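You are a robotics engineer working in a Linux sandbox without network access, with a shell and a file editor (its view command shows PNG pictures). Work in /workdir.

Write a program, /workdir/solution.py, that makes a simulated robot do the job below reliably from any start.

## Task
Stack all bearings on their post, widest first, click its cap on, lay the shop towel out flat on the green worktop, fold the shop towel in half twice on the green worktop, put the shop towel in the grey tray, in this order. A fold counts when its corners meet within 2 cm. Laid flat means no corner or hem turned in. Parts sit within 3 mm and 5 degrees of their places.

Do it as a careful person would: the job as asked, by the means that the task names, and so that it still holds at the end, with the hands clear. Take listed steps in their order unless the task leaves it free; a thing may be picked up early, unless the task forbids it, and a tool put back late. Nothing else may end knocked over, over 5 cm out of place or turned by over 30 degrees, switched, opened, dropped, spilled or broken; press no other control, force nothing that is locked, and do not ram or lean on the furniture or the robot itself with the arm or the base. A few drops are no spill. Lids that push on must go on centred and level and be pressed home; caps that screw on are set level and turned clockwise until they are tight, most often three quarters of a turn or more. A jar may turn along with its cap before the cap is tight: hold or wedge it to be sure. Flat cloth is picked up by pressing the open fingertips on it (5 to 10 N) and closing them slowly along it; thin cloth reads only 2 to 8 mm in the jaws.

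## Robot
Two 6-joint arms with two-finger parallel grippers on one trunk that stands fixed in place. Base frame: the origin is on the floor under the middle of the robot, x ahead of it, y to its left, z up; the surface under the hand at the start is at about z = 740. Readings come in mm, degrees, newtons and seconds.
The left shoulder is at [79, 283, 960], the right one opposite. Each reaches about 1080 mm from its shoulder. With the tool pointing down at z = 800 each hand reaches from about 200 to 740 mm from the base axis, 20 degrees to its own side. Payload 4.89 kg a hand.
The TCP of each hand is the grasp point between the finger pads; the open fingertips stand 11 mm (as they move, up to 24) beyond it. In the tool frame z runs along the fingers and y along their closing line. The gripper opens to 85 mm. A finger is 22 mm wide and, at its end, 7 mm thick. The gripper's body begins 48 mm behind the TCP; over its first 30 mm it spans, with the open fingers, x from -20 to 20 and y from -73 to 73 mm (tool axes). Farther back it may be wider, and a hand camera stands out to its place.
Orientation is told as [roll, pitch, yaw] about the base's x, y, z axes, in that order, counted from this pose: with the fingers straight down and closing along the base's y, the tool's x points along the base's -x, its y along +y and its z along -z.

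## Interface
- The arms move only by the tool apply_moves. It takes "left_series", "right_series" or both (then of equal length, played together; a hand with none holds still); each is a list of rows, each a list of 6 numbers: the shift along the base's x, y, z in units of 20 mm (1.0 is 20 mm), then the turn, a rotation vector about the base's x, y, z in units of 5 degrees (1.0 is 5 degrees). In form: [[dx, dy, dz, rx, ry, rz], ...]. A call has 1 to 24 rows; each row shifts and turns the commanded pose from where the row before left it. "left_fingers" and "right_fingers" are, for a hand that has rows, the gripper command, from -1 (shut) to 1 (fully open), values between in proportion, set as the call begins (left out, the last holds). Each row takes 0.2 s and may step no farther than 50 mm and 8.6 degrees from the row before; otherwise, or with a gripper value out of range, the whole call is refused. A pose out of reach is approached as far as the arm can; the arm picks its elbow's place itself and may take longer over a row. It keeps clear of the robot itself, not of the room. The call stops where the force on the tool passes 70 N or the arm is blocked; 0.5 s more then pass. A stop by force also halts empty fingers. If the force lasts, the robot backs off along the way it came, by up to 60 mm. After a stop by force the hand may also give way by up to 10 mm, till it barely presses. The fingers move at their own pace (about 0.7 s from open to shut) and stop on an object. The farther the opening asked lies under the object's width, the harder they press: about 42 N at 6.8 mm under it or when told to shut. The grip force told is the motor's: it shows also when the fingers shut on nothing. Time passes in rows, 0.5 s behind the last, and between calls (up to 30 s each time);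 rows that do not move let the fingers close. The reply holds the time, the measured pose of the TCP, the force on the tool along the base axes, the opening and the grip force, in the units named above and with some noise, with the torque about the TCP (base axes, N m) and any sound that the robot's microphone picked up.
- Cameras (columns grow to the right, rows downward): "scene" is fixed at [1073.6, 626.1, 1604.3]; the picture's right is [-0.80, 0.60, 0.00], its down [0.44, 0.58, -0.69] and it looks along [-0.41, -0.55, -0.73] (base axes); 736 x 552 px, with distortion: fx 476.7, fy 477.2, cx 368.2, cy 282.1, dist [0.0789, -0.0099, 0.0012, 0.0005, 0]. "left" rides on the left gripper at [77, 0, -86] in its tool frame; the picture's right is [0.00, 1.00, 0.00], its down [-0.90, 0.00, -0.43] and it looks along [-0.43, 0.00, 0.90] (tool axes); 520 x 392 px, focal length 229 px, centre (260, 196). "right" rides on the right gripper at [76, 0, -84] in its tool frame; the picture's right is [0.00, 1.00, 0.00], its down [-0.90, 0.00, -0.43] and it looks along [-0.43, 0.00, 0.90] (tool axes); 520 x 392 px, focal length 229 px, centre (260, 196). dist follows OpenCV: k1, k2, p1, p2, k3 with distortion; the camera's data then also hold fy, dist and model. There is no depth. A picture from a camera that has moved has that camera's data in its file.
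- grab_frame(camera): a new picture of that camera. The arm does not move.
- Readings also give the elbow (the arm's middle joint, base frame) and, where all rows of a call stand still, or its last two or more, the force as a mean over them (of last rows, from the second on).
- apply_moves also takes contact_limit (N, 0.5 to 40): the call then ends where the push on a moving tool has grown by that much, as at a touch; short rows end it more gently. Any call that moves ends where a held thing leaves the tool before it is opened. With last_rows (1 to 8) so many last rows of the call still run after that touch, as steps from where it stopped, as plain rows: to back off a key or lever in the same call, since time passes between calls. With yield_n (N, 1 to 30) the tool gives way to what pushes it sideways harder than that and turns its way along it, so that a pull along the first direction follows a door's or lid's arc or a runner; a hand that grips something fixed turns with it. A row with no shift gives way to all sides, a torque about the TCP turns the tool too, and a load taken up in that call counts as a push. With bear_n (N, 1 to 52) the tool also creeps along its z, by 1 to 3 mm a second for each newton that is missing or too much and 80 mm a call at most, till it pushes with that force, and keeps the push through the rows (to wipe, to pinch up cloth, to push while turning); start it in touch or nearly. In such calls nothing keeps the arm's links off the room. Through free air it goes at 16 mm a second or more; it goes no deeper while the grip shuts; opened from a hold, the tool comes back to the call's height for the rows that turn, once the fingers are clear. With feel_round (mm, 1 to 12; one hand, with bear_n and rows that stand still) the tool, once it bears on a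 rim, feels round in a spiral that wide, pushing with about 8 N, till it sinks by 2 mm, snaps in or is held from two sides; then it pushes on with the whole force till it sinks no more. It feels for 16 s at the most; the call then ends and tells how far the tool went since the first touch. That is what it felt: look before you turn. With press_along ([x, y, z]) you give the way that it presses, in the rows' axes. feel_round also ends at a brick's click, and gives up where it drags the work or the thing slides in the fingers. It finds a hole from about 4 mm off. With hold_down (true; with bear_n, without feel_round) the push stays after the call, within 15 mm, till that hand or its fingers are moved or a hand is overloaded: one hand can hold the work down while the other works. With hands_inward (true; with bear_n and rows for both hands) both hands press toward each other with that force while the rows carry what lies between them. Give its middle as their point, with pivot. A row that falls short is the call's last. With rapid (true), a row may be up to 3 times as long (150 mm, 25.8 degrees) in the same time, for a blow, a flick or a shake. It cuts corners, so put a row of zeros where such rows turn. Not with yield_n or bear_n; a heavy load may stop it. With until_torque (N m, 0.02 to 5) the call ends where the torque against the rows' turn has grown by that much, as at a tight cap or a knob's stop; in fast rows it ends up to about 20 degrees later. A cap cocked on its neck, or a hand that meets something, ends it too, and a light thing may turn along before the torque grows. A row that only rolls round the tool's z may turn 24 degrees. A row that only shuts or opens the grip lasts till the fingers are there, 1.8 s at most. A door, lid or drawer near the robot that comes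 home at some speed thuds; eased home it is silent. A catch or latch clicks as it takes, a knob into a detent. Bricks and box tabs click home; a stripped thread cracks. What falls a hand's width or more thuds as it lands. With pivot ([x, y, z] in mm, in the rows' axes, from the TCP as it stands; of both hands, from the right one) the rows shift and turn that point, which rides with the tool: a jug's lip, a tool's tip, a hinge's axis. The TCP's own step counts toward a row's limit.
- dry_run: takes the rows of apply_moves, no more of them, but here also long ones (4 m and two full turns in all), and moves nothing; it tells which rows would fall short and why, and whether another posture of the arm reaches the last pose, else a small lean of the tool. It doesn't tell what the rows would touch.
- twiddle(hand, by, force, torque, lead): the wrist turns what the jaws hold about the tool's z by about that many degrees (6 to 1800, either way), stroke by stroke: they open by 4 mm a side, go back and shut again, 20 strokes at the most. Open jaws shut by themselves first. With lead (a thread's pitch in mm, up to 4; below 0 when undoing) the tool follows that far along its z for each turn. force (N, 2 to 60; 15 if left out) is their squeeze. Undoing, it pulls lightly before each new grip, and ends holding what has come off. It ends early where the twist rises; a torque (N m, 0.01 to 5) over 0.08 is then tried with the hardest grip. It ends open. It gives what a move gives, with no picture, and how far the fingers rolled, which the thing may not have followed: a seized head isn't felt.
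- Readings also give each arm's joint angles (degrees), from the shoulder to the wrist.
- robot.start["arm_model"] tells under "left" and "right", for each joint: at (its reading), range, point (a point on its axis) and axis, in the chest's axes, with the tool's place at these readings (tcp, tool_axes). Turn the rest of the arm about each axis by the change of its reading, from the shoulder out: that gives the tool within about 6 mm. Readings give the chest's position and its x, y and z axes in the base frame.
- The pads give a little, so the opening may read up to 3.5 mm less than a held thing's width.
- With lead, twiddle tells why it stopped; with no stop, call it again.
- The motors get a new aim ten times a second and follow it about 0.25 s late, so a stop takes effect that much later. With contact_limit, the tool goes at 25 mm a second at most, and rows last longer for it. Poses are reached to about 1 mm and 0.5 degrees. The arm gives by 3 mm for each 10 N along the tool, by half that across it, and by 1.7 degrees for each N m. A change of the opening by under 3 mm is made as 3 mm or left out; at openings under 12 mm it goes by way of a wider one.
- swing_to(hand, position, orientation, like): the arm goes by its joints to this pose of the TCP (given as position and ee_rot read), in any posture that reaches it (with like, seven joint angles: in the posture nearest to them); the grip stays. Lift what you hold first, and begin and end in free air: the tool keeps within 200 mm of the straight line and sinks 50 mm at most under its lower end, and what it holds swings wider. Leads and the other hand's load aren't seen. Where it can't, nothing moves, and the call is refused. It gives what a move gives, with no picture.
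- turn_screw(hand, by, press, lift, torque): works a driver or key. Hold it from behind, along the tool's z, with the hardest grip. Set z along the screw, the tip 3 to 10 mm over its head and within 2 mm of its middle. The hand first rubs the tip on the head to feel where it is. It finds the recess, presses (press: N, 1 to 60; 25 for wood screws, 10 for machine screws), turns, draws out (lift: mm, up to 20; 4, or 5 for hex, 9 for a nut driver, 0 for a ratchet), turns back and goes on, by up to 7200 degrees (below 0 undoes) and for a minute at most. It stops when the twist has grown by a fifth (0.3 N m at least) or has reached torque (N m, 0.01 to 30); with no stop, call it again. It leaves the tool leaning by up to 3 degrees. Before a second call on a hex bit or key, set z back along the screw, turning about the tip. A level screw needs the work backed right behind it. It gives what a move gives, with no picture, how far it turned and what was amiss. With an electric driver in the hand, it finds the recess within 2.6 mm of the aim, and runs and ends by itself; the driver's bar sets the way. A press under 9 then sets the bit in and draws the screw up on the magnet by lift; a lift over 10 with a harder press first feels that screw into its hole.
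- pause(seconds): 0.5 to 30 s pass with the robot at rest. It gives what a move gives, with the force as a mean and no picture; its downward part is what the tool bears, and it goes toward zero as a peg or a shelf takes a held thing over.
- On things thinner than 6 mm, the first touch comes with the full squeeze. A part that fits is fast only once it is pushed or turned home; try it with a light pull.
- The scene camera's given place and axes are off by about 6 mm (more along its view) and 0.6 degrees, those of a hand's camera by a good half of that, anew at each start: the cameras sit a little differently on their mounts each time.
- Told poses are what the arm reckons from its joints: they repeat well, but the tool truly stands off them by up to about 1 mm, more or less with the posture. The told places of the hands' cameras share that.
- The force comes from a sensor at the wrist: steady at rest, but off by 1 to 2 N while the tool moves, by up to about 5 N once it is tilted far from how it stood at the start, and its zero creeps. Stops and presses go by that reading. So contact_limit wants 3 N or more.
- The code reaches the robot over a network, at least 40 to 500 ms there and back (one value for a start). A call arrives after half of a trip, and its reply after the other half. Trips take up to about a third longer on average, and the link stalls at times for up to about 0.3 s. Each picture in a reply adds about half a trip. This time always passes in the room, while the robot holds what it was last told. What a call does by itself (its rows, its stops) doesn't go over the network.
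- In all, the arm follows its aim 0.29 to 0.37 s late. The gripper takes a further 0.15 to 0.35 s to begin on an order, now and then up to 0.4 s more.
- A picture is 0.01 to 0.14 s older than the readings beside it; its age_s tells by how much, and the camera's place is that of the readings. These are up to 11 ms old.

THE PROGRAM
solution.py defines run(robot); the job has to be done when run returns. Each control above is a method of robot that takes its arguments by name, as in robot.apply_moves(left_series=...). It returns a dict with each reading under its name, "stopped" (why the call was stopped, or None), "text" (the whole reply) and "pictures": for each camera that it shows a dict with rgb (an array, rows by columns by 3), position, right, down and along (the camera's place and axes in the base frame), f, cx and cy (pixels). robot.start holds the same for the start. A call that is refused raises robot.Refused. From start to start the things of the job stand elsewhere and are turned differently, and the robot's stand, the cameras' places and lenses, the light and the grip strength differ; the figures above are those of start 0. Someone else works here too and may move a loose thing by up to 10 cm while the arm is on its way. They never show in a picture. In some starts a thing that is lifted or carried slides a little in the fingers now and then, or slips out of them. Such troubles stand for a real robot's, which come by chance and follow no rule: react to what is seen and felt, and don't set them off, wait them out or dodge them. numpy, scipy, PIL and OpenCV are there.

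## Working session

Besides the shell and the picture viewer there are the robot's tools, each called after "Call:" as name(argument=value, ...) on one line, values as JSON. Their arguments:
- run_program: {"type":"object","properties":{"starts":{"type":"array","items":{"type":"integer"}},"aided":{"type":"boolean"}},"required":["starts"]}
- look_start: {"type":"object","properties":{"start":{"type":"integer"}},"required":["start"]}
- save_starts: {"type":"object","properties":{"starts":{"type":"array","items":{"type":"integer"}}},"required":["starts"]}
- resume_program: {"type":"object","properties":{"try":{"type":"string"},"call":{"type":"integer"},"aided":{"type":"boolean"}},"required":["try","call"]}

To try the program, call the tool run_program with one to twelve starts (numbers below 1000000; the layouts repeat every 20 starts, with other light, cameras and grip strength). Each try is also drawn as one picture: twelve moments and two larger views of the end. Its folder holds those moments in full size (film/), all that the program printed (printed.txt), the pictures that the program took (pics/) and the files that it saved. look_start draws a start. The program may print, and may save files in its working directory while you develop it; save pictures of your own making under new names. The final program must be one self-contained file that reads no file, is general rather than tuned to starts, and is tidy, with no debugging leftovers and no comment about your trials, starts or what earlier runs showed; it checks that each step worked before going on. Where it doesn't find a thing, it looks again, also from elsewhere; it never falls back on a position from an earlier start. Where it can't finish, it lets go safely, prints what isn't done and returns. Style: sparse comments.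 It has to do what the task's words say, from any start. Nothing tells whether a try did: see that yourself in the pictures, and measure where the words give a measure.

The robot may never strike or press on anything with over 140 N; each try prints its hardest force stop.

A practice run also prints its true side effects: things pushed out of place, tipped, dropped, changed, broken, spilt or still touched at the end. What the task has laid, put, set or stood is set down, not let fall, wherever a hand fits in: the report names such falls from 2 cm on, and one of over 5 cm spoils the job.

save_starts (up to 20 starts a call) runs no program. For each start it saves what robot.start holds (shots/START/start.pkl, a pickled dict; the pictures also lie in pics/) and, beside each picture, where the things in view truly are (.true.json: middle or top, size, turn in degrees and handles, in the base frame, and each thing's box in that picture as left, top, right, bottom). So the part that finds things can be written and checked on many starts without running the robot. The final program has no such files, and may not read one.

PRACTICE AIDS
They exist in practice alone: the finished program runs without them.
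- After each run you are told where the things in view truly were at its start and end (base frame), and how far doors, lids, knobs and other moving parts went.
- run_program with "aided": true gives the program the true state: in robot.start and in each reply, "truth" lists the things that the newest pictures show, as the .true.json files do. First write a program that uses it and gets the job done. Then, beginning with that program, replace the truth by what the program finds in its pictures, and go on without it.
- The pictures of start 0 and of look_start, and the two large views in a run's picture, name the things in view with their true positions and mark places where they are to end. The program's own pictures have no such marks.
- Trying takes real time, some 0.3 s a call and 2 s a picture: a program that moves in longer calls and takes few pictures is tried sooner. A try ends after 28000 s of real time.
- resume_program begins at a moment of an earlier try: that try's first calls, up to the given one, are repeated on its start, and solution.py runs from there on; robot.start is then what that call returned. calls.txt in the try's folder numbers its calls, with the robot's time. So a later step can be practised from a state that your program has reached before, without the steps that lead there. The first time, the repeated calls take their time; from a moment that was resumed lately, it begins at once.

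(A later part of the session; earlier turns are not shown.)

```bash
cd /workdir && cat src/p6_towel.py
```

```text
LAYER = 1.4
HOVER = 150.0
TOUCH = TOP + tip_reach(0)
SQUARE = np.array([(1, 1), (1, -1), (-1, -1), (-1, 1)])
PARK = {"left": pose((430, 470), 1050), "right": pose((430, -520), 1050)}


def hold_at(point, inward, depth=19.0, width=44.0, layers=1, kind=None, worth=0.0):
    """A pinch at the towel's outline: one finger just outside it, the other pushing cloth against it."""
    return Item(point=point, inward=inward, xy=point + depth * inward, width=width, layers=layers, kind=kind,
                worth=worth, step=(layers - 0.6) * LAYER * (depth < width / 2))


class ClothHands:
    """What the two hands do with cloth."""

    def __init__(self, rig, bench):
        self.rig, self.bench = rig, bench

    @property
    def spot(self):
        """Where the open towel is to lie."""
        return self.bench.place_for(max(425, self.bench.front + 25) + TOWEL / 2, TOWEL / 2 * SQUARE)

    def rise(self, hands=HANDS):
        low = {hand: at_height(p, TOUCH + HOVER) for hand in hands if (p := self.rig.pose(hand))[2] < TOUCH + HOVER - 12}
        if low:
            self.rig.follow({hand: [p] for hand, p in low.items()})

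    def go(self, poses, openings=None):
        """Up above the post, then across."""
        self.rise(poses)
        return self.rig.travel(poses, openings)

    def glide(self, ends, rows):
        """Moves from pose to pose in a number of rows, starting and ending gently."""
        starts = {hand: self.rig.pose(hand) for hand in ends}
        return self.rig.follow({h: starts[h] + eased(rows)[:, None] * (p - starts[h]) for h, p in ends.items()})

    def survey(self, layers=1, place=None, views=()):
        """The towel as seen from above, with any views already taken; if it is not all in sight, the worktop is searched."""
        rig, bench = self.rig, self.bench
        x, y = self.spot if place is None else place
        views, z = list(views), bench.floor((x, y)) + 0.6 + LAYER * layers
        for stand in pose((max(x - 70, 380), y), 1090, pitch=8), pose((min(x + 190, 760), y), 1070, pitch=5):
            self.go({"left": PARK["left"], "right": stand}, WIDE_OPEN)
            views.append(rig.look("right"))
        bench.find_tray(views)
        cloth = Cloth(Plan(views, (bench.front - 20, y - 330), (x + 380, y + 330), z))
        if not cloth.whole:
            views += overview(rig)
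            half = bench.worktop.sides / 2 + 20
            cloth = Cloth(Plan(views, bench.worktop.centre - half, bench.worktop.centre + half, z))
        dbg_views("survey", views, spot=(x, y), front=bench.front, mount=rig.mount, z=z)
        dbg_towel("survey")
        if not cloth.found:
            raise Unfinished("the towel is not in sight")
        dbg("survey", _COUNT["survey"], rig.state["clock"], cloth.cover, cloth.fill, np.round(cloth.sides), np.array([c.blunt for c in cloth.frame]), cloth.box.centre, heading(cloth.box.axes[0]), bench.clearance(cloth.edge).min())
        dbg_cloth(cloth)
        return cloth

    def stances(self, hand, hold, later=0.0):
        """Poses for a pinch, the outer finger lower by the cloth's thickness; first the one that suits a later turn."""
        middle = self.rig.neutral_yaw(hand, hold.xy) - later / 2
        yaw = middle + wrap(heading(hold.inward) + 90 - middle, 180)
        lean = np.degrees(hold.step / (hold.width + 7))
        poses = [pose(hold.xy, self.bench.floor(hold.xy) + tip_reach(0), y, roll=lean * (direction(y + 90) @ hold.inward))
                 for y in (yaw, yaw - 180 * np.sign(yaw - middle))]
        return [p for p in poses if abs(p[5] - middle) + abs(later) / 2 < 172 and self.bench.clear(p, hold.width)]

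    def arrange(self, holds, later=None, sequel=None):
        """Poses for taking the holds such that the arms can also follow the sequel, or None."""
        options = [self.stances(hand, hold, (later or {}).get(hand, 0.0)) for hand, hold in holds.items()]
        for choice in itertools.product(*options):
            poses = dict(zip(holds, choice))
            after = sequel(poses) if sequel else dict.fromkeys(poses, ())
            if after and self.rig.reaches({hand: [shifted(p, dz=HOVER), p, *after[hand]] for hand, p in poses.items()}):
                return poses
        return None

    def hover(self, poses, openings):
        return self.go({hand: shifted(p, dz=HOVER) for hand, p in poses.items()}, openings)

    def press_on(self, holds, poses, widths):
        """From above, presses the parted fingertips on the cloth; False if something else is in their way."""
        rig = self.rig
        near = {h: shifted(p, dz=4 + LAYER * holds[h].layers + tip_reach(widths[h]) - tip_reach(0)) for h, p in poses.items()}
        rig.move({hand: shifted(p, dz=22) for hand, p in near.items()}, widths, step=32)
        rig.move(near, step=8, contact_limit=14)
        rig.stay(poses, 6, bear_n=8)
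        return all(rig.pose(hand)[2] < p[2] + 22 and rig.opening(hand) < widths[hand] + 5 for hand, p in poses.items())

    def pinch(self, holds, poses, attempts=2):
        """Presses the fingertips on the cloth and shuts them; True if every hand has cloth."""
        rig, todo = self.rig, dict(poses)
        for attempt in range(attempts):
            if not self.press_on(holds, todo, {hand: holds[hand].width + 8 * attempt for hand in todo}):
                return False
            rig.stay(todo, 3, dict.fromkeys(todo, 0), bear_n=8)
            rig.move({hand: shifted(p, dz=14) for hand, p in todo.items()}, dict.fromkeys(todo, 0), step=8)
            if any(rig.opening(hand) > 4.5 for hand in todo):
                rig.stay(todo, 3, dict.fromkeys(todo, 0))
            todo = {h: shifted(p, *(3 * holds[h].inward)) for h, p in todo.items() if not self.has_cloth(h)}
            if not todo:
                return True
        rig.grip(dict.fromkeys(todo, 50))
        return False

    def sweep_up(self, holds, poses):
        """A pinch that shifts no layer: the inner fingertip stays where it presses, the outer one sweeps the edge up to it."""
        rig, width = self.rig, max(hold.width for hold in holds.values())
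        if not self.press_on(holds, poses, dict.fromkeys(holds, width)):
            return False
        for opening in (*np.linspace(width, 13, int(width / 8))[1:], 0):
            ways = {}
            for hand, hold in holds.items():
                lean = poses[hand][3] * min(2.0, (width + 7) / (opening + 7))
                xy = tips(poses[hand])[:2] + (width - max(opening, 3)) / 2 * hold.inward
                ways[hand] = at_height(by_tips(xy, 0, poses[hand][5], roll=lean), rig.pose(hand)[2])
            rig.move(ways, dict.fromkeys(holds, opening), step=2.5, bear_n=8)
            if any(rig.opening(hand) > max(opening + 3, 7) for hand in holds):
                rig.stay(holds, 2, dict.fromkeys(holds, opening), bear_n=8)
        rig.move({hand: shifted(rig.pose(hand), dz=14) for hand in holds}, dict.fromkeys(holds, 0), step=8)
        return all(map(self.has_cloth, holds))

    def has_cloth(self, hand):
        return 0.95 < self.rig.opening(hand) < 16

    def let_go(self, hands, opening=32):
        self.rig.grip(dict.fromkeys(hands, opening))
        self.rise(hands)

    def smooth(self, corner, layers=1):
        """With one fingertip, strokes a corner outward just above the cloth and pats it down."""
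        rig, straight = self.rig, unit(corner.tip - corner.end - 8 * corner.inward)
        hands = sorted(HANDS, key=lambda hand: -SIDE[hand] * straight[1])
        for hand, swerve, width in itertools.product(hands, (0, 25, -25), (60, -60)):
            out = turned(straight, swerve)
            end = corner.tip - 13 * straight
            back = -max(42, 2 * corner.blunt + 14) * out
            hold = hold_at(end, -np.sign(width) * out, abs(width) / 2 + 3.5, abs(width))
            hold.step = 11.0
            poses = self.arrange({hand: hold}, sequel=lambda p: {hand: [shifted(p[hand], *back)]})
            if not poses:
                continue
            low = shifted(poses[hand], dz=hold.step / 2 + tip_reach(hold.width) - tip_reach(0) + 3.2 + layers * LAYER)
            dbg("smooth", corner.tip, corner.blunt, hand, swerve, width)
            if self.hover({hand: shifted(low, *back)}, {hand: hold.width}):
                if rig.move({hand: [shifted(low, *back, dz=dz) for dz in (40, 10, 0)]}) and rig.move({hand: low}, step=10):
                    rig.stay([hand], 3, bear_n=3, press_along=DOWN)
                rig.move({hand: [shifted(low, dz=dz) for dz in (6, 30)]})
                self.go({hand: PARK[hand]})
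            return True
        return False

    def slide(self, cloth, goal, angle, layers):
        """Presses the towel and slides it to the goal, turning it where there is room; one hand will do once it is small."""
        rig, start = self.rig, cloth.box.centre
        if layers == 4:
            opening, presses = 85, {"right": (np.zeros(2), rig.neutral_yaw("right", goal) + angle / 2)}
        else:
            lever = np.array([0.0, 130.0] if layers == 1 else [-140.0, 25.0])
            opening, presses = 30, {hand: (SIDE[hand] * lever, heading(lever) - 90 - 90 * SIDE[hand]) for hand in HANDS}
        low = TOP + tip_reach(opening) + layers * LAYER - 1.5
        outline = (cloth.edge[::15] - start).T

        def stages(via):
            legs = ((start, 0), (via, 0), (via, angle), (goal, angle))
            return [(start, 0.0)] + [(a + t * (b - a), u + t * (v - u)) for (a, u), (b, v) in zip(legs, legs[1:])
                                     for t in eased(2 + int(norm(b - a) / 22 + abs(v - u) / 7))]

        def ways_by(via):
            return {hand: [pose(middle + turned(lever, a - angle), low, yaw + a - angle) for middle, a in stages(via)]
                    for hand, (lever, yaw) in presses.items()}

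        def bother(via):
            room = [self.bench.clearance(middle + turned(outline[..., None], a)).min() for middle, a in stages(via)]
            stretch = max(norm(p[:2] - ARM_BASE[hand]) for hand, way in ways_by(via).items() for p in way)
            return np.maximum(0, 14 - np.array(room)).sum() + 0.05 * (norm(via - start) + norm(goal - via)) + 10 * max(0, stretch - REACH)

        vias = [goal] + [start + shift for shift in itertools.product(range(-90, 271, 30), range(-150, 121, 15))]
        for via in sorted(vias, key=bother)[:10] + [goal]:
            ways = ways_by(via)
            if rig.reaches({hand: [shifted(way[0], dz=HOVER), *way[::3], way[-1]] for hand, way in ways.items()}):
                dbg("slide", start, via, goal, angle, bother(via))
                if not self.hover({hand: way[0] for hand, way in ways.items()}, dict.fromkeys(ways, opening)):
                    return False
                if rig.move({hand: [shifted(way[0], dz=dz) for dz in (40, 10, 0)] for hand, way in ways.items()}, step=24):
                    rig.stay(ways, 4, bear_n=4)
                    rig.follow({hand: [at_height(p, rig.pose(hand)[2]) for p in way] for hand, way in ways.items()}, bear_n=4)
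                rig.move({hand: [shifted(rig.pose(hand), dz=dz) for dz in (20, HOVER)] for hand in ways})
                return True
        return False
```

```bash
cd /workdir && cat src/p7_flat.py
```

```text
def is_open(cloth):
    return cloth.cover > 0.9 and min(cloth.sides) > 0.92 * TOWEL and max(cloth.sides) < 1.05 * TOWEL


def is_flat(cloth):
    return (is_open(cloth) and cloth.cover > 0.95 and min(cloth.sides) > 0.955 * TOWEL
            and all(corner.blunt < 11.5 for corner in cloth.frame))


class Spreader(ClothHands):
    """Lays the towel out flat: takes it by two points, stretches it in the air and draws it out, till it is."""

    def __init__(self, rig, bench):
        super().__init__(rig, bench)
        self.chance = np.random.default_rng(1)
        self.placed, self.released = [], []
        self.doubt = 0.05

    def holds(self, cloth):
        """Places to take the towel by: its corners, as far as they are known, and points of its outline."""
        corners = [hold_at(c.tip, c.inward, kind=c.kind, worth=min(c.quality, 0.7) / 0.7)
                   for c in cloth.corners if c.quality > 0.36]
        if is_open(cloth):
            sure = [any(norm(hold.point - c.tip) < 20 for hold in corners) for c in cloth.frame]
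            return [hold_at(c.end, c.inward, kind=k % 2, worth=max(0.0, 0.7 - c.blunt / 35) + 0.3 * sure[k])
                    for k, c in enumerate(cloth.frame)], []
        for place, kind in self.placed:
            near = cloth.edge[np.linalg.norm(cloth.edge - place, axis=1) < 45]
            if len(near) and all(norm(c.point - place) > 60 for c in corners):
                point = min(near[::3], key=lambda p: cloth.around(p)[1])
                corners.append(hold_at(point, cloth.around(point)[0], 22, 50, kind=kind, worth=0.6))
        others = []
        for point in cloth.edge[::20]:
            inward, share = cloth.around(point)
            if share < 0.53 and all(norm(c.point - point) > 70 for c in corners):
                others.append(hold_at(point, inward, 22, 54, worth=0.5 - share))
        return corners, others

    def pairs(self, cloth):
        """Holds for the left and the right hand, and whether they turn the towel over; the most promising first."""
        corners, others = self.holds(cloth)
        rated, luck = [], 0.5 if is_open(cloth) else self.chance.normal(0, self.doubt)
        for a, b in itertools.combinations(corners + others, 2):
            chord, hem = b.xy - a.xy, a.kind is not None and b.kind is not None
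            if norm(chord) < 150 or hem and (a.kind == b.kind or norm(chord) > TOWEL + 10):
                continue
            rating = a.worth + b.worth + min(norm(chord), 330) / 400
            rating -= 1.2 * (sum(any(norm(hold.xy - place) < 60 for place in self.released) for hold in (a, b)) == 2)
            if a.kind is not None:
                rating += 2.0 if hem else 0.8 * min(abs(unit(chord) @ perp(unit(cloth.centre - a.xy))), 0.55) / 0.55
            for left, right in ((a, b), (b, a)):
                across = unit(left.xy - right.xy)
                flips = (cloth.centre - left.xy) @ perp(across) < 0
                if across[1] > -0.35:
                    bonus = 0.25 * across[1] + flips * (0.7 * hem + luck) + self.chance.normal(0, 0.05)
                    rated.append((rating + bonus, {"left": left, "right": right}, flips))
        return [entry[1:] for entry in sorted(rated, key=lambda r: -r[0])]

    @staticmethod
    def turns(holds, flips):
        """How far each wrist turns between taking the towel and laying it out."""
        chord = holds["left"].xy - holds["right"].xy
        slants = {hand: wrap(heading(hold.inward) - heading(chord) + 90) for hand, hold in holds.items()}
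        return {hand: wrap(90 - heading(chord)) - 2 * angle * (flips and abs(angle) < 70) for hand, angle in slants.items()}

    def abreast(self, centre, z, span, angle, yaws):
        """Poses of the hands at the ends of a chord that points from the right hand to the left."""
        poses = {}
        for hand, yaw in yaws.items():
            xy = centre + SIDE[hand] * span / 2 * direction(angle)
            middle = self.rig.neutral_yaw(hand, xy)
            poses[hand] = pose(xy, z, np.clip(yaw, middle - 168, middle + 168))
        return poses

    def lifting(self, poses, turns):
        """The way from a pinch up to where the towel hangs free, across the place for it."""
        chord = (poses["left"] - poses["right"])[:2]
        start, angle, span = (poses["left"] + poses["right"])[:2] / 2, heading(chord), norm(chord)
        aloft, slack = self.spot - (150, 0), max(min(span, 300), 0.8 * span)
        path = [self.abreast(start + t * (aloft - start), TOUCH + 14 + min(1.0, 0.25 + t) * (TOWEL + 6),
                             span + t * (slack - span), angle + t * wrap(90 - angle),
                             {hand: poses[hand][5] + t * turns[hand] for hand in HANDS}) for t in np.r_[0, eased(10)]]
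        return {hand: [p[hand] for p in path] for hand in HANDS}

    def laying(self, span, yaws):
        """The way that draws the hanging towel out, away from the robot; it is shallow where the hem lands."""
        end = self.spot + (TOWEL / 2 - 24, 0)
        path = [self.abreast(end - ((1 - t) * (TOWEL + 60), 0),
                             TOUCH + np.interp(t, (0, 0.03, 0.27, 0.98), (TOWEL + 20, TOWEL + 2, TOWEL - 52, 14)),
                             min(span, np.interp(t, (0.45, 0.8), (span, TOWEL + 10))), 90, yaws) for t in np.r_[0, eased(22)]]
        return {hand: [p[hand] for p in path] for hand in yaws}

    def choose(self, cloth):
        """Holds, poses and wrist turns for spreading; one hand alone if the towel is folded or too far for the other."""
        folded = cloth.cover < 0.62 and cloth.fill > 0.87 and self.chance.random() < 0.8
        for holds, flips in [] if folded else self.pairs(cloth)[:16]:
            turns = self.turns(holds, flips)

            def sequel(poses):
                up = self.lifting(poses, turns)
                down = self.laying(350, {hand: poses[hand][5] + turns[hand] for hand in HANDS})
                return {hand: [up[hand][5], up[hand][-1], down[hand][0], down[hand][-1]] for hand in HANDS}

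            poses = self.arrange(holds, turns, sequel)
            if poses:
                dbg("spread", [(h.xy.round(), h.kind, round(float(h.worth), 2)) for h in holds.values()], np.round(list(turns.values())), flips)
                return holds, poses, turns
        top_layer = [hold_at(c.end, c.inward, 75, 64, 3) for c in cloth.frame]
        by_outline = sorted(itertools.chain(*self.holds(cloth)), key=lambda hold: -hold.worth)[:8]
        for hold, hand in itertools.product(top_layer + by_outline if folded else by_outline + top_layer, HANDS[::-1]):
            poses = self.arrange({hand: hold})
            if poses:
                dbg("spread alone", hand, hold.xy.round(), folded)
                return {hand: hold}, poses, {hand: -poses[hand][5]}
        raise Unfinished("the towel is out of reach")

    def stretch(self):
        """Draws the hands apart till the cloth is taut."""
        ends = {hand: self.rig.pose(hand) for hand in HANDS}
        chord = (ends["left"] - ends["right"])[:2]
        extra = (1.4 * TOWEL - norm(chord)) / 2 * unit(chord)
        self.rig.move({hand: shifted(p, *(SIDE[hand] * extra)) for hand, p in ends.items()}, step=6, contact_limit=3.5)

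    def spread(self, cloth):
        rig = self.rig
        holds, poses, turns = self.choose(cloth)
        self.placed, self.released = [], []
        self.doubt = min(self.doubt + 0.12, 0.9)
        if not self.hover(poses, {hand: hold.width for hand, hold in holds.items()}):
            return
        self.pinch(holds, poses, 3)
        if any(map(self.has_cloth, holds)):
            if len(holds) == 2:
                rig.follow(self.lifting(poses, turns))
            else:
                self.glide({hand: shifted(p, dz=TOWEL + 20) for hand, p in poses.items()}, 10)
        if len(holds) == 2 and all(map(self.has_cloth, holds)):
            self.stretch()
        holding = [hand for hand in holds if self.has_cloth(hand)]
        span = norm((rig.pose("left") - rig.pose("right"))[:2]) - 8 if len(holding) == 2 else 0.0
        dbg("   taut", span, holding)
        if len(holding) == 1:
            self.go({hand: PARK[hand] for hand in HANDS if hand not in holding}, None)
        if holding:
            path = self.laying(span, {hand: poses[hand][5] + turns[hand] for hand in holding})
            self.glide({hand: way[0] for hand, way in path.items()}, 7)
            rig.follow({hand: way[:1] * 2 + way for hand, way in path.items()})
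            self.released = [rig.pose(hand)[:2] for hand in holding]
            known = [hand for hand in holding if holds[hand].kind is not None and self.has_cloth(hand)]
            self.placed = [(rig.pose(hand)[:2] + (12, 12 * SIDE[hand]), holds[hand].kind) for hand in known if len(known) == 1]
        self.let_go(holds)

    def in_place(self, cloth):
        room = self.bench.clearance(self.spot + 1.96 * (cloth.edge - cloth.box.centre) / 2).min()
        return (self.bench.clearance(cloth.edge).min() > min(room - 6, 0) and abs(heading(cloth.box.axes[0])) < 6
                and abs(cloth.box.centre[0] - self.spot[0]) < 25 and abs(cloth.box.centre[1] - self.spot[1]) < 30)

    def flatten(self, tries):
        """Gives the towel as it lies flat, with the corners by which it was drawn out on its far side."""
        for _ in range(tries):
            cloth = self.survey()
            rough = [c for c in cloth.frame if c.blunt > 11.5 or any(norm(c.tip - place) < 70 for place in self.released)]
            if rough and is_open(cloth) and max(c.blunt for c in rough) < 60:
                self.go(PARK)
                for corner in rough:
                    self.smooth(corner)
                cloth = self.survey()
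            if is_flat(cloth) and self.released and not self.in_place(cloth):
                self.slide(cloth, self.spot, -heading(cloth.box.axes[0]), 1)
                cloth = self.survey()
            if is_flat(cloth) and self.released and self.in_place(cloth):
                return cloth
            self.spread(cloth)
        raise Unfinished("the towel does not lie flat")
```

```bash
cd /workdir && cat src/p8_fold.py; cat src/p9_main.py; cat dev/m54.py; cat dev/build.sh; cat dev/dbg.py
```

```text
# For folding one layer and two: how much of a corner is taken into the fingers, how far it reaches past them once
# it is let go, and the height of the way at each share of its length.
FOLDS = {1: Item(bite=34.0, flap=19.0, arc=((0, 0.1, 0.3, 0.4, 0.55, 1), (0, 32, 90, 97, 76, 0))),
         2: Item(bite=36.0, flap=25.0, arc=((0, 0.1, 0.25, 0.4, 0.65, 0.8, 1), (0, 30, 55, 55, 12, 3, 0)))}


def has_size(cloth, length, width):
    """Whether the towel lies as a clean rectangle of about this size."""
    sides = np.sort(cloth.box.sides)
    return abs(sides[1] - length) < 30 and abs(sides[0] - width) < 30 and cloth.fill > 0.86


class Folder(ClothHands):
    """Folds the towel toward the robot, turns it, folds it again and draws it into the tray."""

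    open_side = "right"
    by_corner = False

    @staticmethod
    def ends(cloth):
        """The near corners and the far corners, by hand."""
        return [dict(zip(HANDS, (cloth.frame[left], cloth.frame[right]))) for left, right in ((1, 0), (2, 3))]

    def plan(self, movers, targets, layers):
        """How the hands can carry two corners onto the other two, or None."""
        bite = FOLDS[layers].bite
        holds = {hand: hold_at(c.tip, c.inward, bite / 2 - 2, bite + 4, layers) for hand, c in movers.items()}
        turns = {hand: wrap(heading(-targets[hand].inward) - heading(movers[hand].inward)) for hand in HANDS}
        plan = Item(**vars(FOLDS[layers]), movers=movers, targets=dict(targets), holds=holds, turns=turns,
                    z=TOP + layers * LAYER, span=norm(movers["left"].tip - movers["right"].tip) - 1.4 * bite + 5)

        def outline(hand, p, tilt):
            return [shifted(p, dz=HOVER), p, *self.way(plan, hand, p, tilt, (0.35, 0.8, 1.0))]

        def options(hand):
            stances = sorted(self.stances(hand, holds[hand], turns[hand]), key=lambda p: -SIDE[hand] * axes(p)[1, 0])
            for tilt, p in itertools.product((20, 10, 0), stances):
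                way = self.way(plan, hand, p, tilt, np.linspace(0.1, 1, 19))
                if min(self.bench.gap(q, 14) for q in (*way, backed(way[-1], 35))) > 3:
                    if self.rig.reaches({hand: outline(hand, p, tilt)}, alone=True):
                        yield p, tilt

        for choice in itertools.product(*(itertools.islice(options(hand), 2) for hand in HANDS)):
            if self.rig.reaches({hand: outline(hand, *option) for hand, option in zip(HANDS, choice)}):
                plan.poses, plan.tilts = (dict(zip(HANDS, column)) for column in zip(*choice))
                dbg("fold", layers, "near" if movers["left"].inward[0] > 0 else "far", [(round(p[5]), tilt) for p, tilt in choice])
                return plan
        dbg("fold", layers, None)
        return None

    @staticmethod
    def way(plan, hand, start, tilt, shares):
        """Poses on the way of a fold: up and over, then low and flat, so that the upper half comes down taut."""
        yaw, target = start[5] + plan.turns[hand], plan.targets[hand]
        inset = (norm(plan.targets["left"].tip - plan.targets["right"].tip) - plan.span) / 2
        a, b = tips(start), np.r_[target.tip + (plan.flap, inset) @ target.hems, plan.z + 20]
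        roll = tilt * (direction(yaw + 90) @ target.inward)
        points = [a + s * (b - a) + np.interp(s, *plan.arc) * UP for s in shares]
        return [by_tips(point, point[2], np.interp(s, (0.05, 0.8), (start[5], yaw)), roll=np.interp(s, (0.5, 0.97), (start[3], roll)))
                for s, point in zip(shares, points)]

    def corners_seen(self, corners, z):
        views = {hand: self.rig.look(hand) for hand in HANDS}
        dbg_views("corners", views.values(), mount=self.rig.mount, corners=corners, z=z)
        seen = {hand: corner_seen(views[hand], corners[hand], z) for hand in HANDS}
        dbg_corners(self.rig, "seen")
        dbg("   seen", *[(corners[h].tip, seen[h] and seen[h].shift, round(corners[h].blunt), tips(self.rig.pose(h)), self.rig.opening(h)) for h in HANDS], self.rig.force("left"))
        return seen

    def fold(self, plan):
        """True if the corners were taken and carried over."""
        rig = self.rig
        if not self.hover(plan.poses, {hand: hold.width for hand, hold in plan.holds.items()}):
            return False
        seen = self.corners_seen(plan.movers, plan.z)
        if not all(corner and norm(corner.tip - plan.movers[hand].tip) < 14 for hand, corner in seen.items()):
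            return False
        held = self.sweep_up(plan.holds, {h: shifted(p, *(seen[h].tip - plan.movers[h].tip)) for h, p in plan.poses.items()})
        dbg_views("pinched", [rig.look(hand) for hand in HANDS], mount=rig.mount)
        dbg_corners(rig, "pinched")
        dbg("   tips", *[tips(rig.pose(h)) for h in HANDS], *[rig.opening(h) for h in HANDS], rig.force("left"))
        if not held:
            self.let_go(HANDS, 50)
            return False
        starts = {hand: rig.pose(hand) for hand in HANDS}
        plan.span = norm(tips(starts["left"]) - tips(starts["right"])) + 3
        rig.follow({hand: self.way(plan, hand, starts[hand], plan.tilts[hand], 0.8 * eased(20)) for hand in HANDS})
        drifts = {h: c.shift[0] for h, c in self.corners_seen(plan.targets, plan.z).items() if c and abs(c.shift[0]) < 35}
        for hand, corner in plan.targets.items():
            drift = drifts.get(hand, next(iter(drifts.values()), 0.0))
            plan.targets[hand] = Item(**{**vars(corner), "tip": corner.tip + drift * corner.hems[0]})
        rig.follow({hand: self.way(plan, hand, starts[hand], plan.tilts[hand], 0.8 + 0.2 * eased(7)) for hand in HANDS})
        dbg_views("landed", [rig.look(hand) for hand in HANDS], mount=rig.mount, targets=plan.targets, z=plan.z)
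        dbg_corners(rig, "landed")
        dbg("   landed", *[(plan.targets[h].tip, tips(rig.pose(h)), rig.opening(h)) for h in HANDS], rig.force("left"))
        rig.stay(HANDS, 3, dict.fromkeys(HANDS, 14))
        away = {hand: backed(rig.pose(hand), 35) for hand in HANDS}
        rig.move(away, step=12)
        dbg_views("backed", [rig.look(hand) for hand in HANDS], mount=rig.mount, targets=plan.targets, z=plan.z)
        rig.move({hand: pose(p, TOUCH + HOVER, p[5]) for hand, p in away.items()}, WIDE_OPEN)
        return True

    def halve(self, cloth, layers):
        """Folds once; gives the towel as it then lies, or None if it did not come out right."""
        rig, width = self.rig, TOWEL / layers
        for _ in range(3):
            if layers == 2:
                goal = self.bench.place_for(self.spot[0], SQUARE * (TOWEL / 2, TOWEL / 4))
                angle = 90 * (cloth.box.sides[1] > cloth.box.sides[0]) - heading(cloth.box.axes[0])
                if abs(angle) > 8 or norm(cloth.box.centre - goal) > 25:
                    self.slide(cloth, goal, angle, layers)
                    cloth = self.survey(layers, goal)
                    dbg_gaps("slid")
            if not has_size(cloth, TOWEL, width):
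                return None
            self.go(PARK)
            near, far = self.ends(cloth)
            plan = abs(cloth.box.sides[0] - TOWEL) < 30 and (self.plan(far, near, layers) or layers == 1 and self.plan(near, far, layers))
            if plan and self.fold(plan):
                away = bool(plan.movers["left"].inward[0] > 0)
                if layers == 1:
                    self.open_side = "left" if away else "right"
                place = cloth.box.centre + (TOWEL / 4 if away else -TOWEL / 4, 0)
                cloth = self.survey(2 * layers, place, [rig.look(hand) for hand in HANDS])
                dbg_gaps(f"fold{layers}")
                dbg("   ends", *[(plan.targets[h].tip, c.tip, cloth.top_corner(c), round(c.blunt)) for h, c in self.ends(cloth)[away].items()])
                return cloth if has_size(cloth, width, TOWEL / 2) else None
            cloth = self.survey(layers, cloth.box.centre)
        return None

    def way_in(self, middle):
        """The direction in which to enter the tray from a place, and where to line up for it."""
        tray = self.bench.tray
        square = TOWEL / 4 * SQUARE @ tray.axes
        ways = [(way, tray.centre - 275 * way) for way in (*tray.axes, *-tray.axes)]
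        if self.by_corner:
            ways = [(way, tray.centre - 360 * way) for way in SQUARE @ tray.axes / np.sqrt(2)]
        return max(ways, key=lambda w: 3 * min(self.bench.clearance(w[1] + square).min(), 0) - 0.5 * norm(w[1] - middle))

    def drawing(self, start, way):
        """The hand's way from a pinch at the towel's fold: over the rim, across the tray, and down."""
        tray = self.bench.tray
        wall, end = (192, 118) if self.by_corner else (135, 88)
        rim, stop = tray.centre - wall * way, tray.centre + end * way
        marks = [(rim - 5 * way, 60), (rim + 60 * way, 66), (stop - 70 * way, 60), (stop, 22)]
        return [start] + [pose(xy, TOUCH + lift, start[5]) for xy, lift in marks if (xy - start[:2]) @ way > 5]

    def draw_in(self, cloth, way):
        """Takes the folded towel by the middle of its last fold and draws it into the tray."""
        rig, bench = self.rig, self.bench
        outward = max((*cloth.box.axes, *-cloth.box.axes), key=lambda axis: axis @ way)
        edge = cloth.box.centre + outward * np.percentile((cloth.edge - cloth.box.centre) @ outward, 88)
        holds = {"right": hold_at(edge, -outward, 18, 48, 4)}
        if self.by_corner:
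            corner = min(cloth.frame, key=lambda c: c.inward @ way)
            holds = {"right": hold_at(corner.end, corner.inward, 18, 48, 4)}
        poses = self.arrange(holds, sequel=lambda p: {"right": self.drawing(p["right"], way)})
        dbg("draw", holds["right"].point, way, poses and poses["right"], self.by_corner)
        if not poses or not self.hover(poses, {"right": 48}):
            return
        if self.sweep_up(holds, poses):
            dbg_corners(rig, "pinched")
            dbg_gaps("pinched")
            for leg in self.drawing(rig.pose("right"), way)[1:]:
                rig.move({"right": leg}, step=10)
                dbg_views("draw", [rig.look(hand) for hand in HANDS], mount=rig.mount)
                dbg_corners(rig, "leg")
                dbg_gaps("leg")
        self.let_go(["right"], 30)

    def stow(self, cloth):
        """Puts the folded towel in the tray; True if it then lies there, still folded."""
        rig, bench = self.rig, self.bench
        self.go({"left": PARK["left"], "right": pose(bench.tray.centre + (40, 0), 1060, pitch=15)}, {"right": 85})
        bench.find_tray([rig.look("right")])
        way, line_up = self.way_in(cloth.box.centre)
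        outward = cloth.box.axes[0]
        if self.by_corner:
            outward = unit(cloth.box.axes[0] - SIDE[self.open_side] * cloth.box.axes[1])
        self.slide(cloth, line_up, wrap(heading(way) - heading(outward)), 4)
        cloth = self.survey(4, line_up)
        dbg_gaps("lined")
        self.go({"left": pose((bench.tray.centre[0], bench.tray.centre[1] + 620), 1120, -90, -25)})
        self.draw_in(cloth, way)
        self.go({"right": pose(bench.tray.centre + (40, 0), TOUCH + HOVER, pitch=15)}, {"right": 85})
        cloth = self.survey(4, bench.tray.centre, [rig.look("right")])
        dbg_gaps("tray")
        dbg("   in tray", outside(bench.tray, cloth.edge).max())
        return has_size(cloth, TOWEL / 2, TOWEL / 2) and outside(bench.tray, cloth.edge).max() < 0


def stack_and_cap(rig):
    job = StackJob(rig, find_bench(rig))
    for part in BEARINGS:
        job.stack(part)
    job.cap()
    job.rise()


def put_towel_away(rig):
    """Lays the towel out, folds it twice and stows it; begins anew if a step does not come out right."""
    bench = find_bench(rig)
    spreader, folder = Spreader(rig, bench), Folder(rig, bench)
    for _ in range(6):
        half = folder.halve(spreader.flatten(14), 1)
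        quarter = half and folder.halve(half[0], 2)
        if quarter and folder.stow(*quarter):
            return
        spreader.spread(spreader.survey())
    raise Unfinished("the towel is not folded in the tray")


def run(robot):
    rig = Rig(robot)
    try:
        stack_and_cap(rig)
        put_towel_away(rig)
    except (Unfinished, robot.Refused) as reason:
        print("Not done:", reason)
def run(robot):
    import traceback
    dbg(time.time()); dbg_truth(robot.start)
    rig = Rig(robot)
    try:
        bench = find_bench(rig)
        spreader, folder = Spreader(rig, bench), Folder(rig, bench)
        t = TRUTH.get('grey tray', {}); t = t.get('top', t.get('centre', [0, 0]))
        folder.by_corner = int(t[0] + t[1]) % 2 == 1
        cloth = spreader.flatten(6); dbg('FLAT', rig.state['clock'], time.time())
        r = folder.halve(cloth, 1); dbg('HALF', bool(r))
        r = r and folder.halve(r, 2); dbg('QUARTER', bool(r))
        r = r and folder.stow(r); dbg('STOWED', r)
    except Exception as e:
        dbg('UNFINISHED', traceback.format_exc())
    dbg('END', rig.state['clock'], time.time())
#!/bin/bash
# usage: build.sh main.py  (debug build)
cd /workdir; cat dev/dbg.py src/p[0-8]*.py ${1:-src/p9_main.py} > solution.py; python3 -c "import ast;ast.parse(open('solution.py').read())"; date
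import builtins, pickle, time
import numpy as _np
_np.set_printoptions(precision=1, suppress=True, linewidth=220)
TRUTH = {}
def dbg(*a):
    with open("log.txt", "a") as f: builtins.print(*[round(float(x), 2) if isinstance(x, (float, _np.floating)) else x for x in a], file=f)
def dbg_if(c, *a):
    if c: dbg(*a)
def dbg_truth(r):
    t = r.get('truth') or []
    if isinstance(t, dict): t = t['things']
    for x in t: TRUTH[x['name']] = x
def dbg_towel(tag=''):
    t = TRUTH.get('shop towel')
    if t: dbg('   TRUE', tag, [[int(v) for v in c] for c in t['own_corners']], t['lies_open'], t['top_z'])
def dbg_move(rig, rows, fingers, options):
    s = rig.state
    dbg('      mv', s['clock'], len(next(iter(rows.values()))), {k[0]: round(float(v)) for k, v in (fingers or {}).items()} or '', {k: v for k, v in options.items() if k != 'rapid'} or '',
        *[f"|{h[0]} {rig.pose(h)} F{rig.force(h)} o{s[h+'_opening']}/{s[h+'_finger_force']:.0f}" for h in rows], (s['stopped'] or '')[:110], *[f'{k}={v}' for k, v in s.items() if 'sound' in k or 'heard' in k])
_COUNT = {}
def dbg_save(tag, obj):
    _COUNT[tag] = _COUNT.get(tag, -1) + 1
    with open(f'{tag}_{_COUNT[tag]:02d}.pkl', 'wb') as f: pickle.dump((obj, dict(TRUTH)), f)
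def dbg_views(tag, views, **extra):
    dbg_save(tag, dict(views=[(v.picture, v.tool, v.opening) for v in views], **extra))
def dbg_image(tag, rgb):
    import cv2
    _COUNT['i' + tag] = _COUNT.get('i' + tag, -1) + 1
    cv2.imwrite(f"{tag}_{_COUNT['i'+tag]:02d}.jpg", _np.clip(rgb, 0, 255).astype('uint8')[..., ::-1])
def draw_cloth(c, marks=(), truth=None):
    import cv2
    v = _np.clip(c.plan.rgb, 0, 255).astype('uint8').copy()
    P = lambda p: tuple(int(round(x)) for x in c.plan.cell(p[:2])[::-1])
    if c.found:
        cv2.polylines(v, [_np.array([P(p) for p in c.edge])], True, (255, 255, 255), 1)
        for k in c.corners:
            cv2.putText(v, f'{k.quality:.2f}/{k.kind}', P(k.tip + (-6, -30)), 0, 0.7, (255, 255, 0) if k.quality > 0.45 else (0, 0, 0), 2)
        cv2.putText(v, f'{c.cover:.2f} {c.box.sides[0]:.0f}x{c.box.sides[1]:.0f}', (5, v.shape[0] - 10), 0, 0.8, (255, 255, 0), 2)
    t = truth or TRUTH.get('shop towel')
    if t:
        for i, p in enumerate(t['own_corners']): cv2.circle(v, P(p), 7, (0, 255, 255) if i % 2 else (255, 0, 255), 2)
    for p in marks: cv2.circle(v, P(p), 6, (0, 0, 255), -1)
    return v
def dbg_cloth(c, marks=()):
    dbg_image('cloth', draw_cloth(c, marks))
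def dbg_peek(rig, tag):
    if 'truth' in rig.robot.start:
        dbg_truth(rig.robot.grab_frame(camera='scene')); dbg_towel(tag)
def dbg_corners(rig, tag):
    if 'truth' in rig.robot.start:
        for cam in ('right', 'left', 'scene'):
            r = rig.robot.grab_frame(camera=cam); dbg_truth(r)
            t = r.get('truth') or []
            if any(x['name'] == 'shop towel' for x in (t['things'] if isinstance(t, dict) else t)): break
        dbg_towel(tag)
        return _np.array(TRUTH['shop towel']['own_corners'])[:, :2]
def dbg_gaps(tag):
    t = TRUTH.get('shop towel')
    if t:
        C = _np.array(t["own_corners"])
        dbg('GAPS', tag, _np.sort([_np.linalg.norm(C[i] - C[j]) for i in range(4) for j in range(i)]).round(), t['lies_open'])
def dbg_fit(tag, f, *a):
    t = TRUTH.get(f.part.name if f.part.name != 'cap' else 'keeper cap')
    c = (f.top + f.foot) / 2
    dbg('   FIT', tag, f.part.name[:5], 'n%02d' % _COUNT.get('look', -1), c, 'tilt', round(slant(f.normal)), 'score', getattr(f, 'score', 0.0), *(('err', c - t['centre'], 'ttilt', t.get('tilt')) if t else ()), *a)
```

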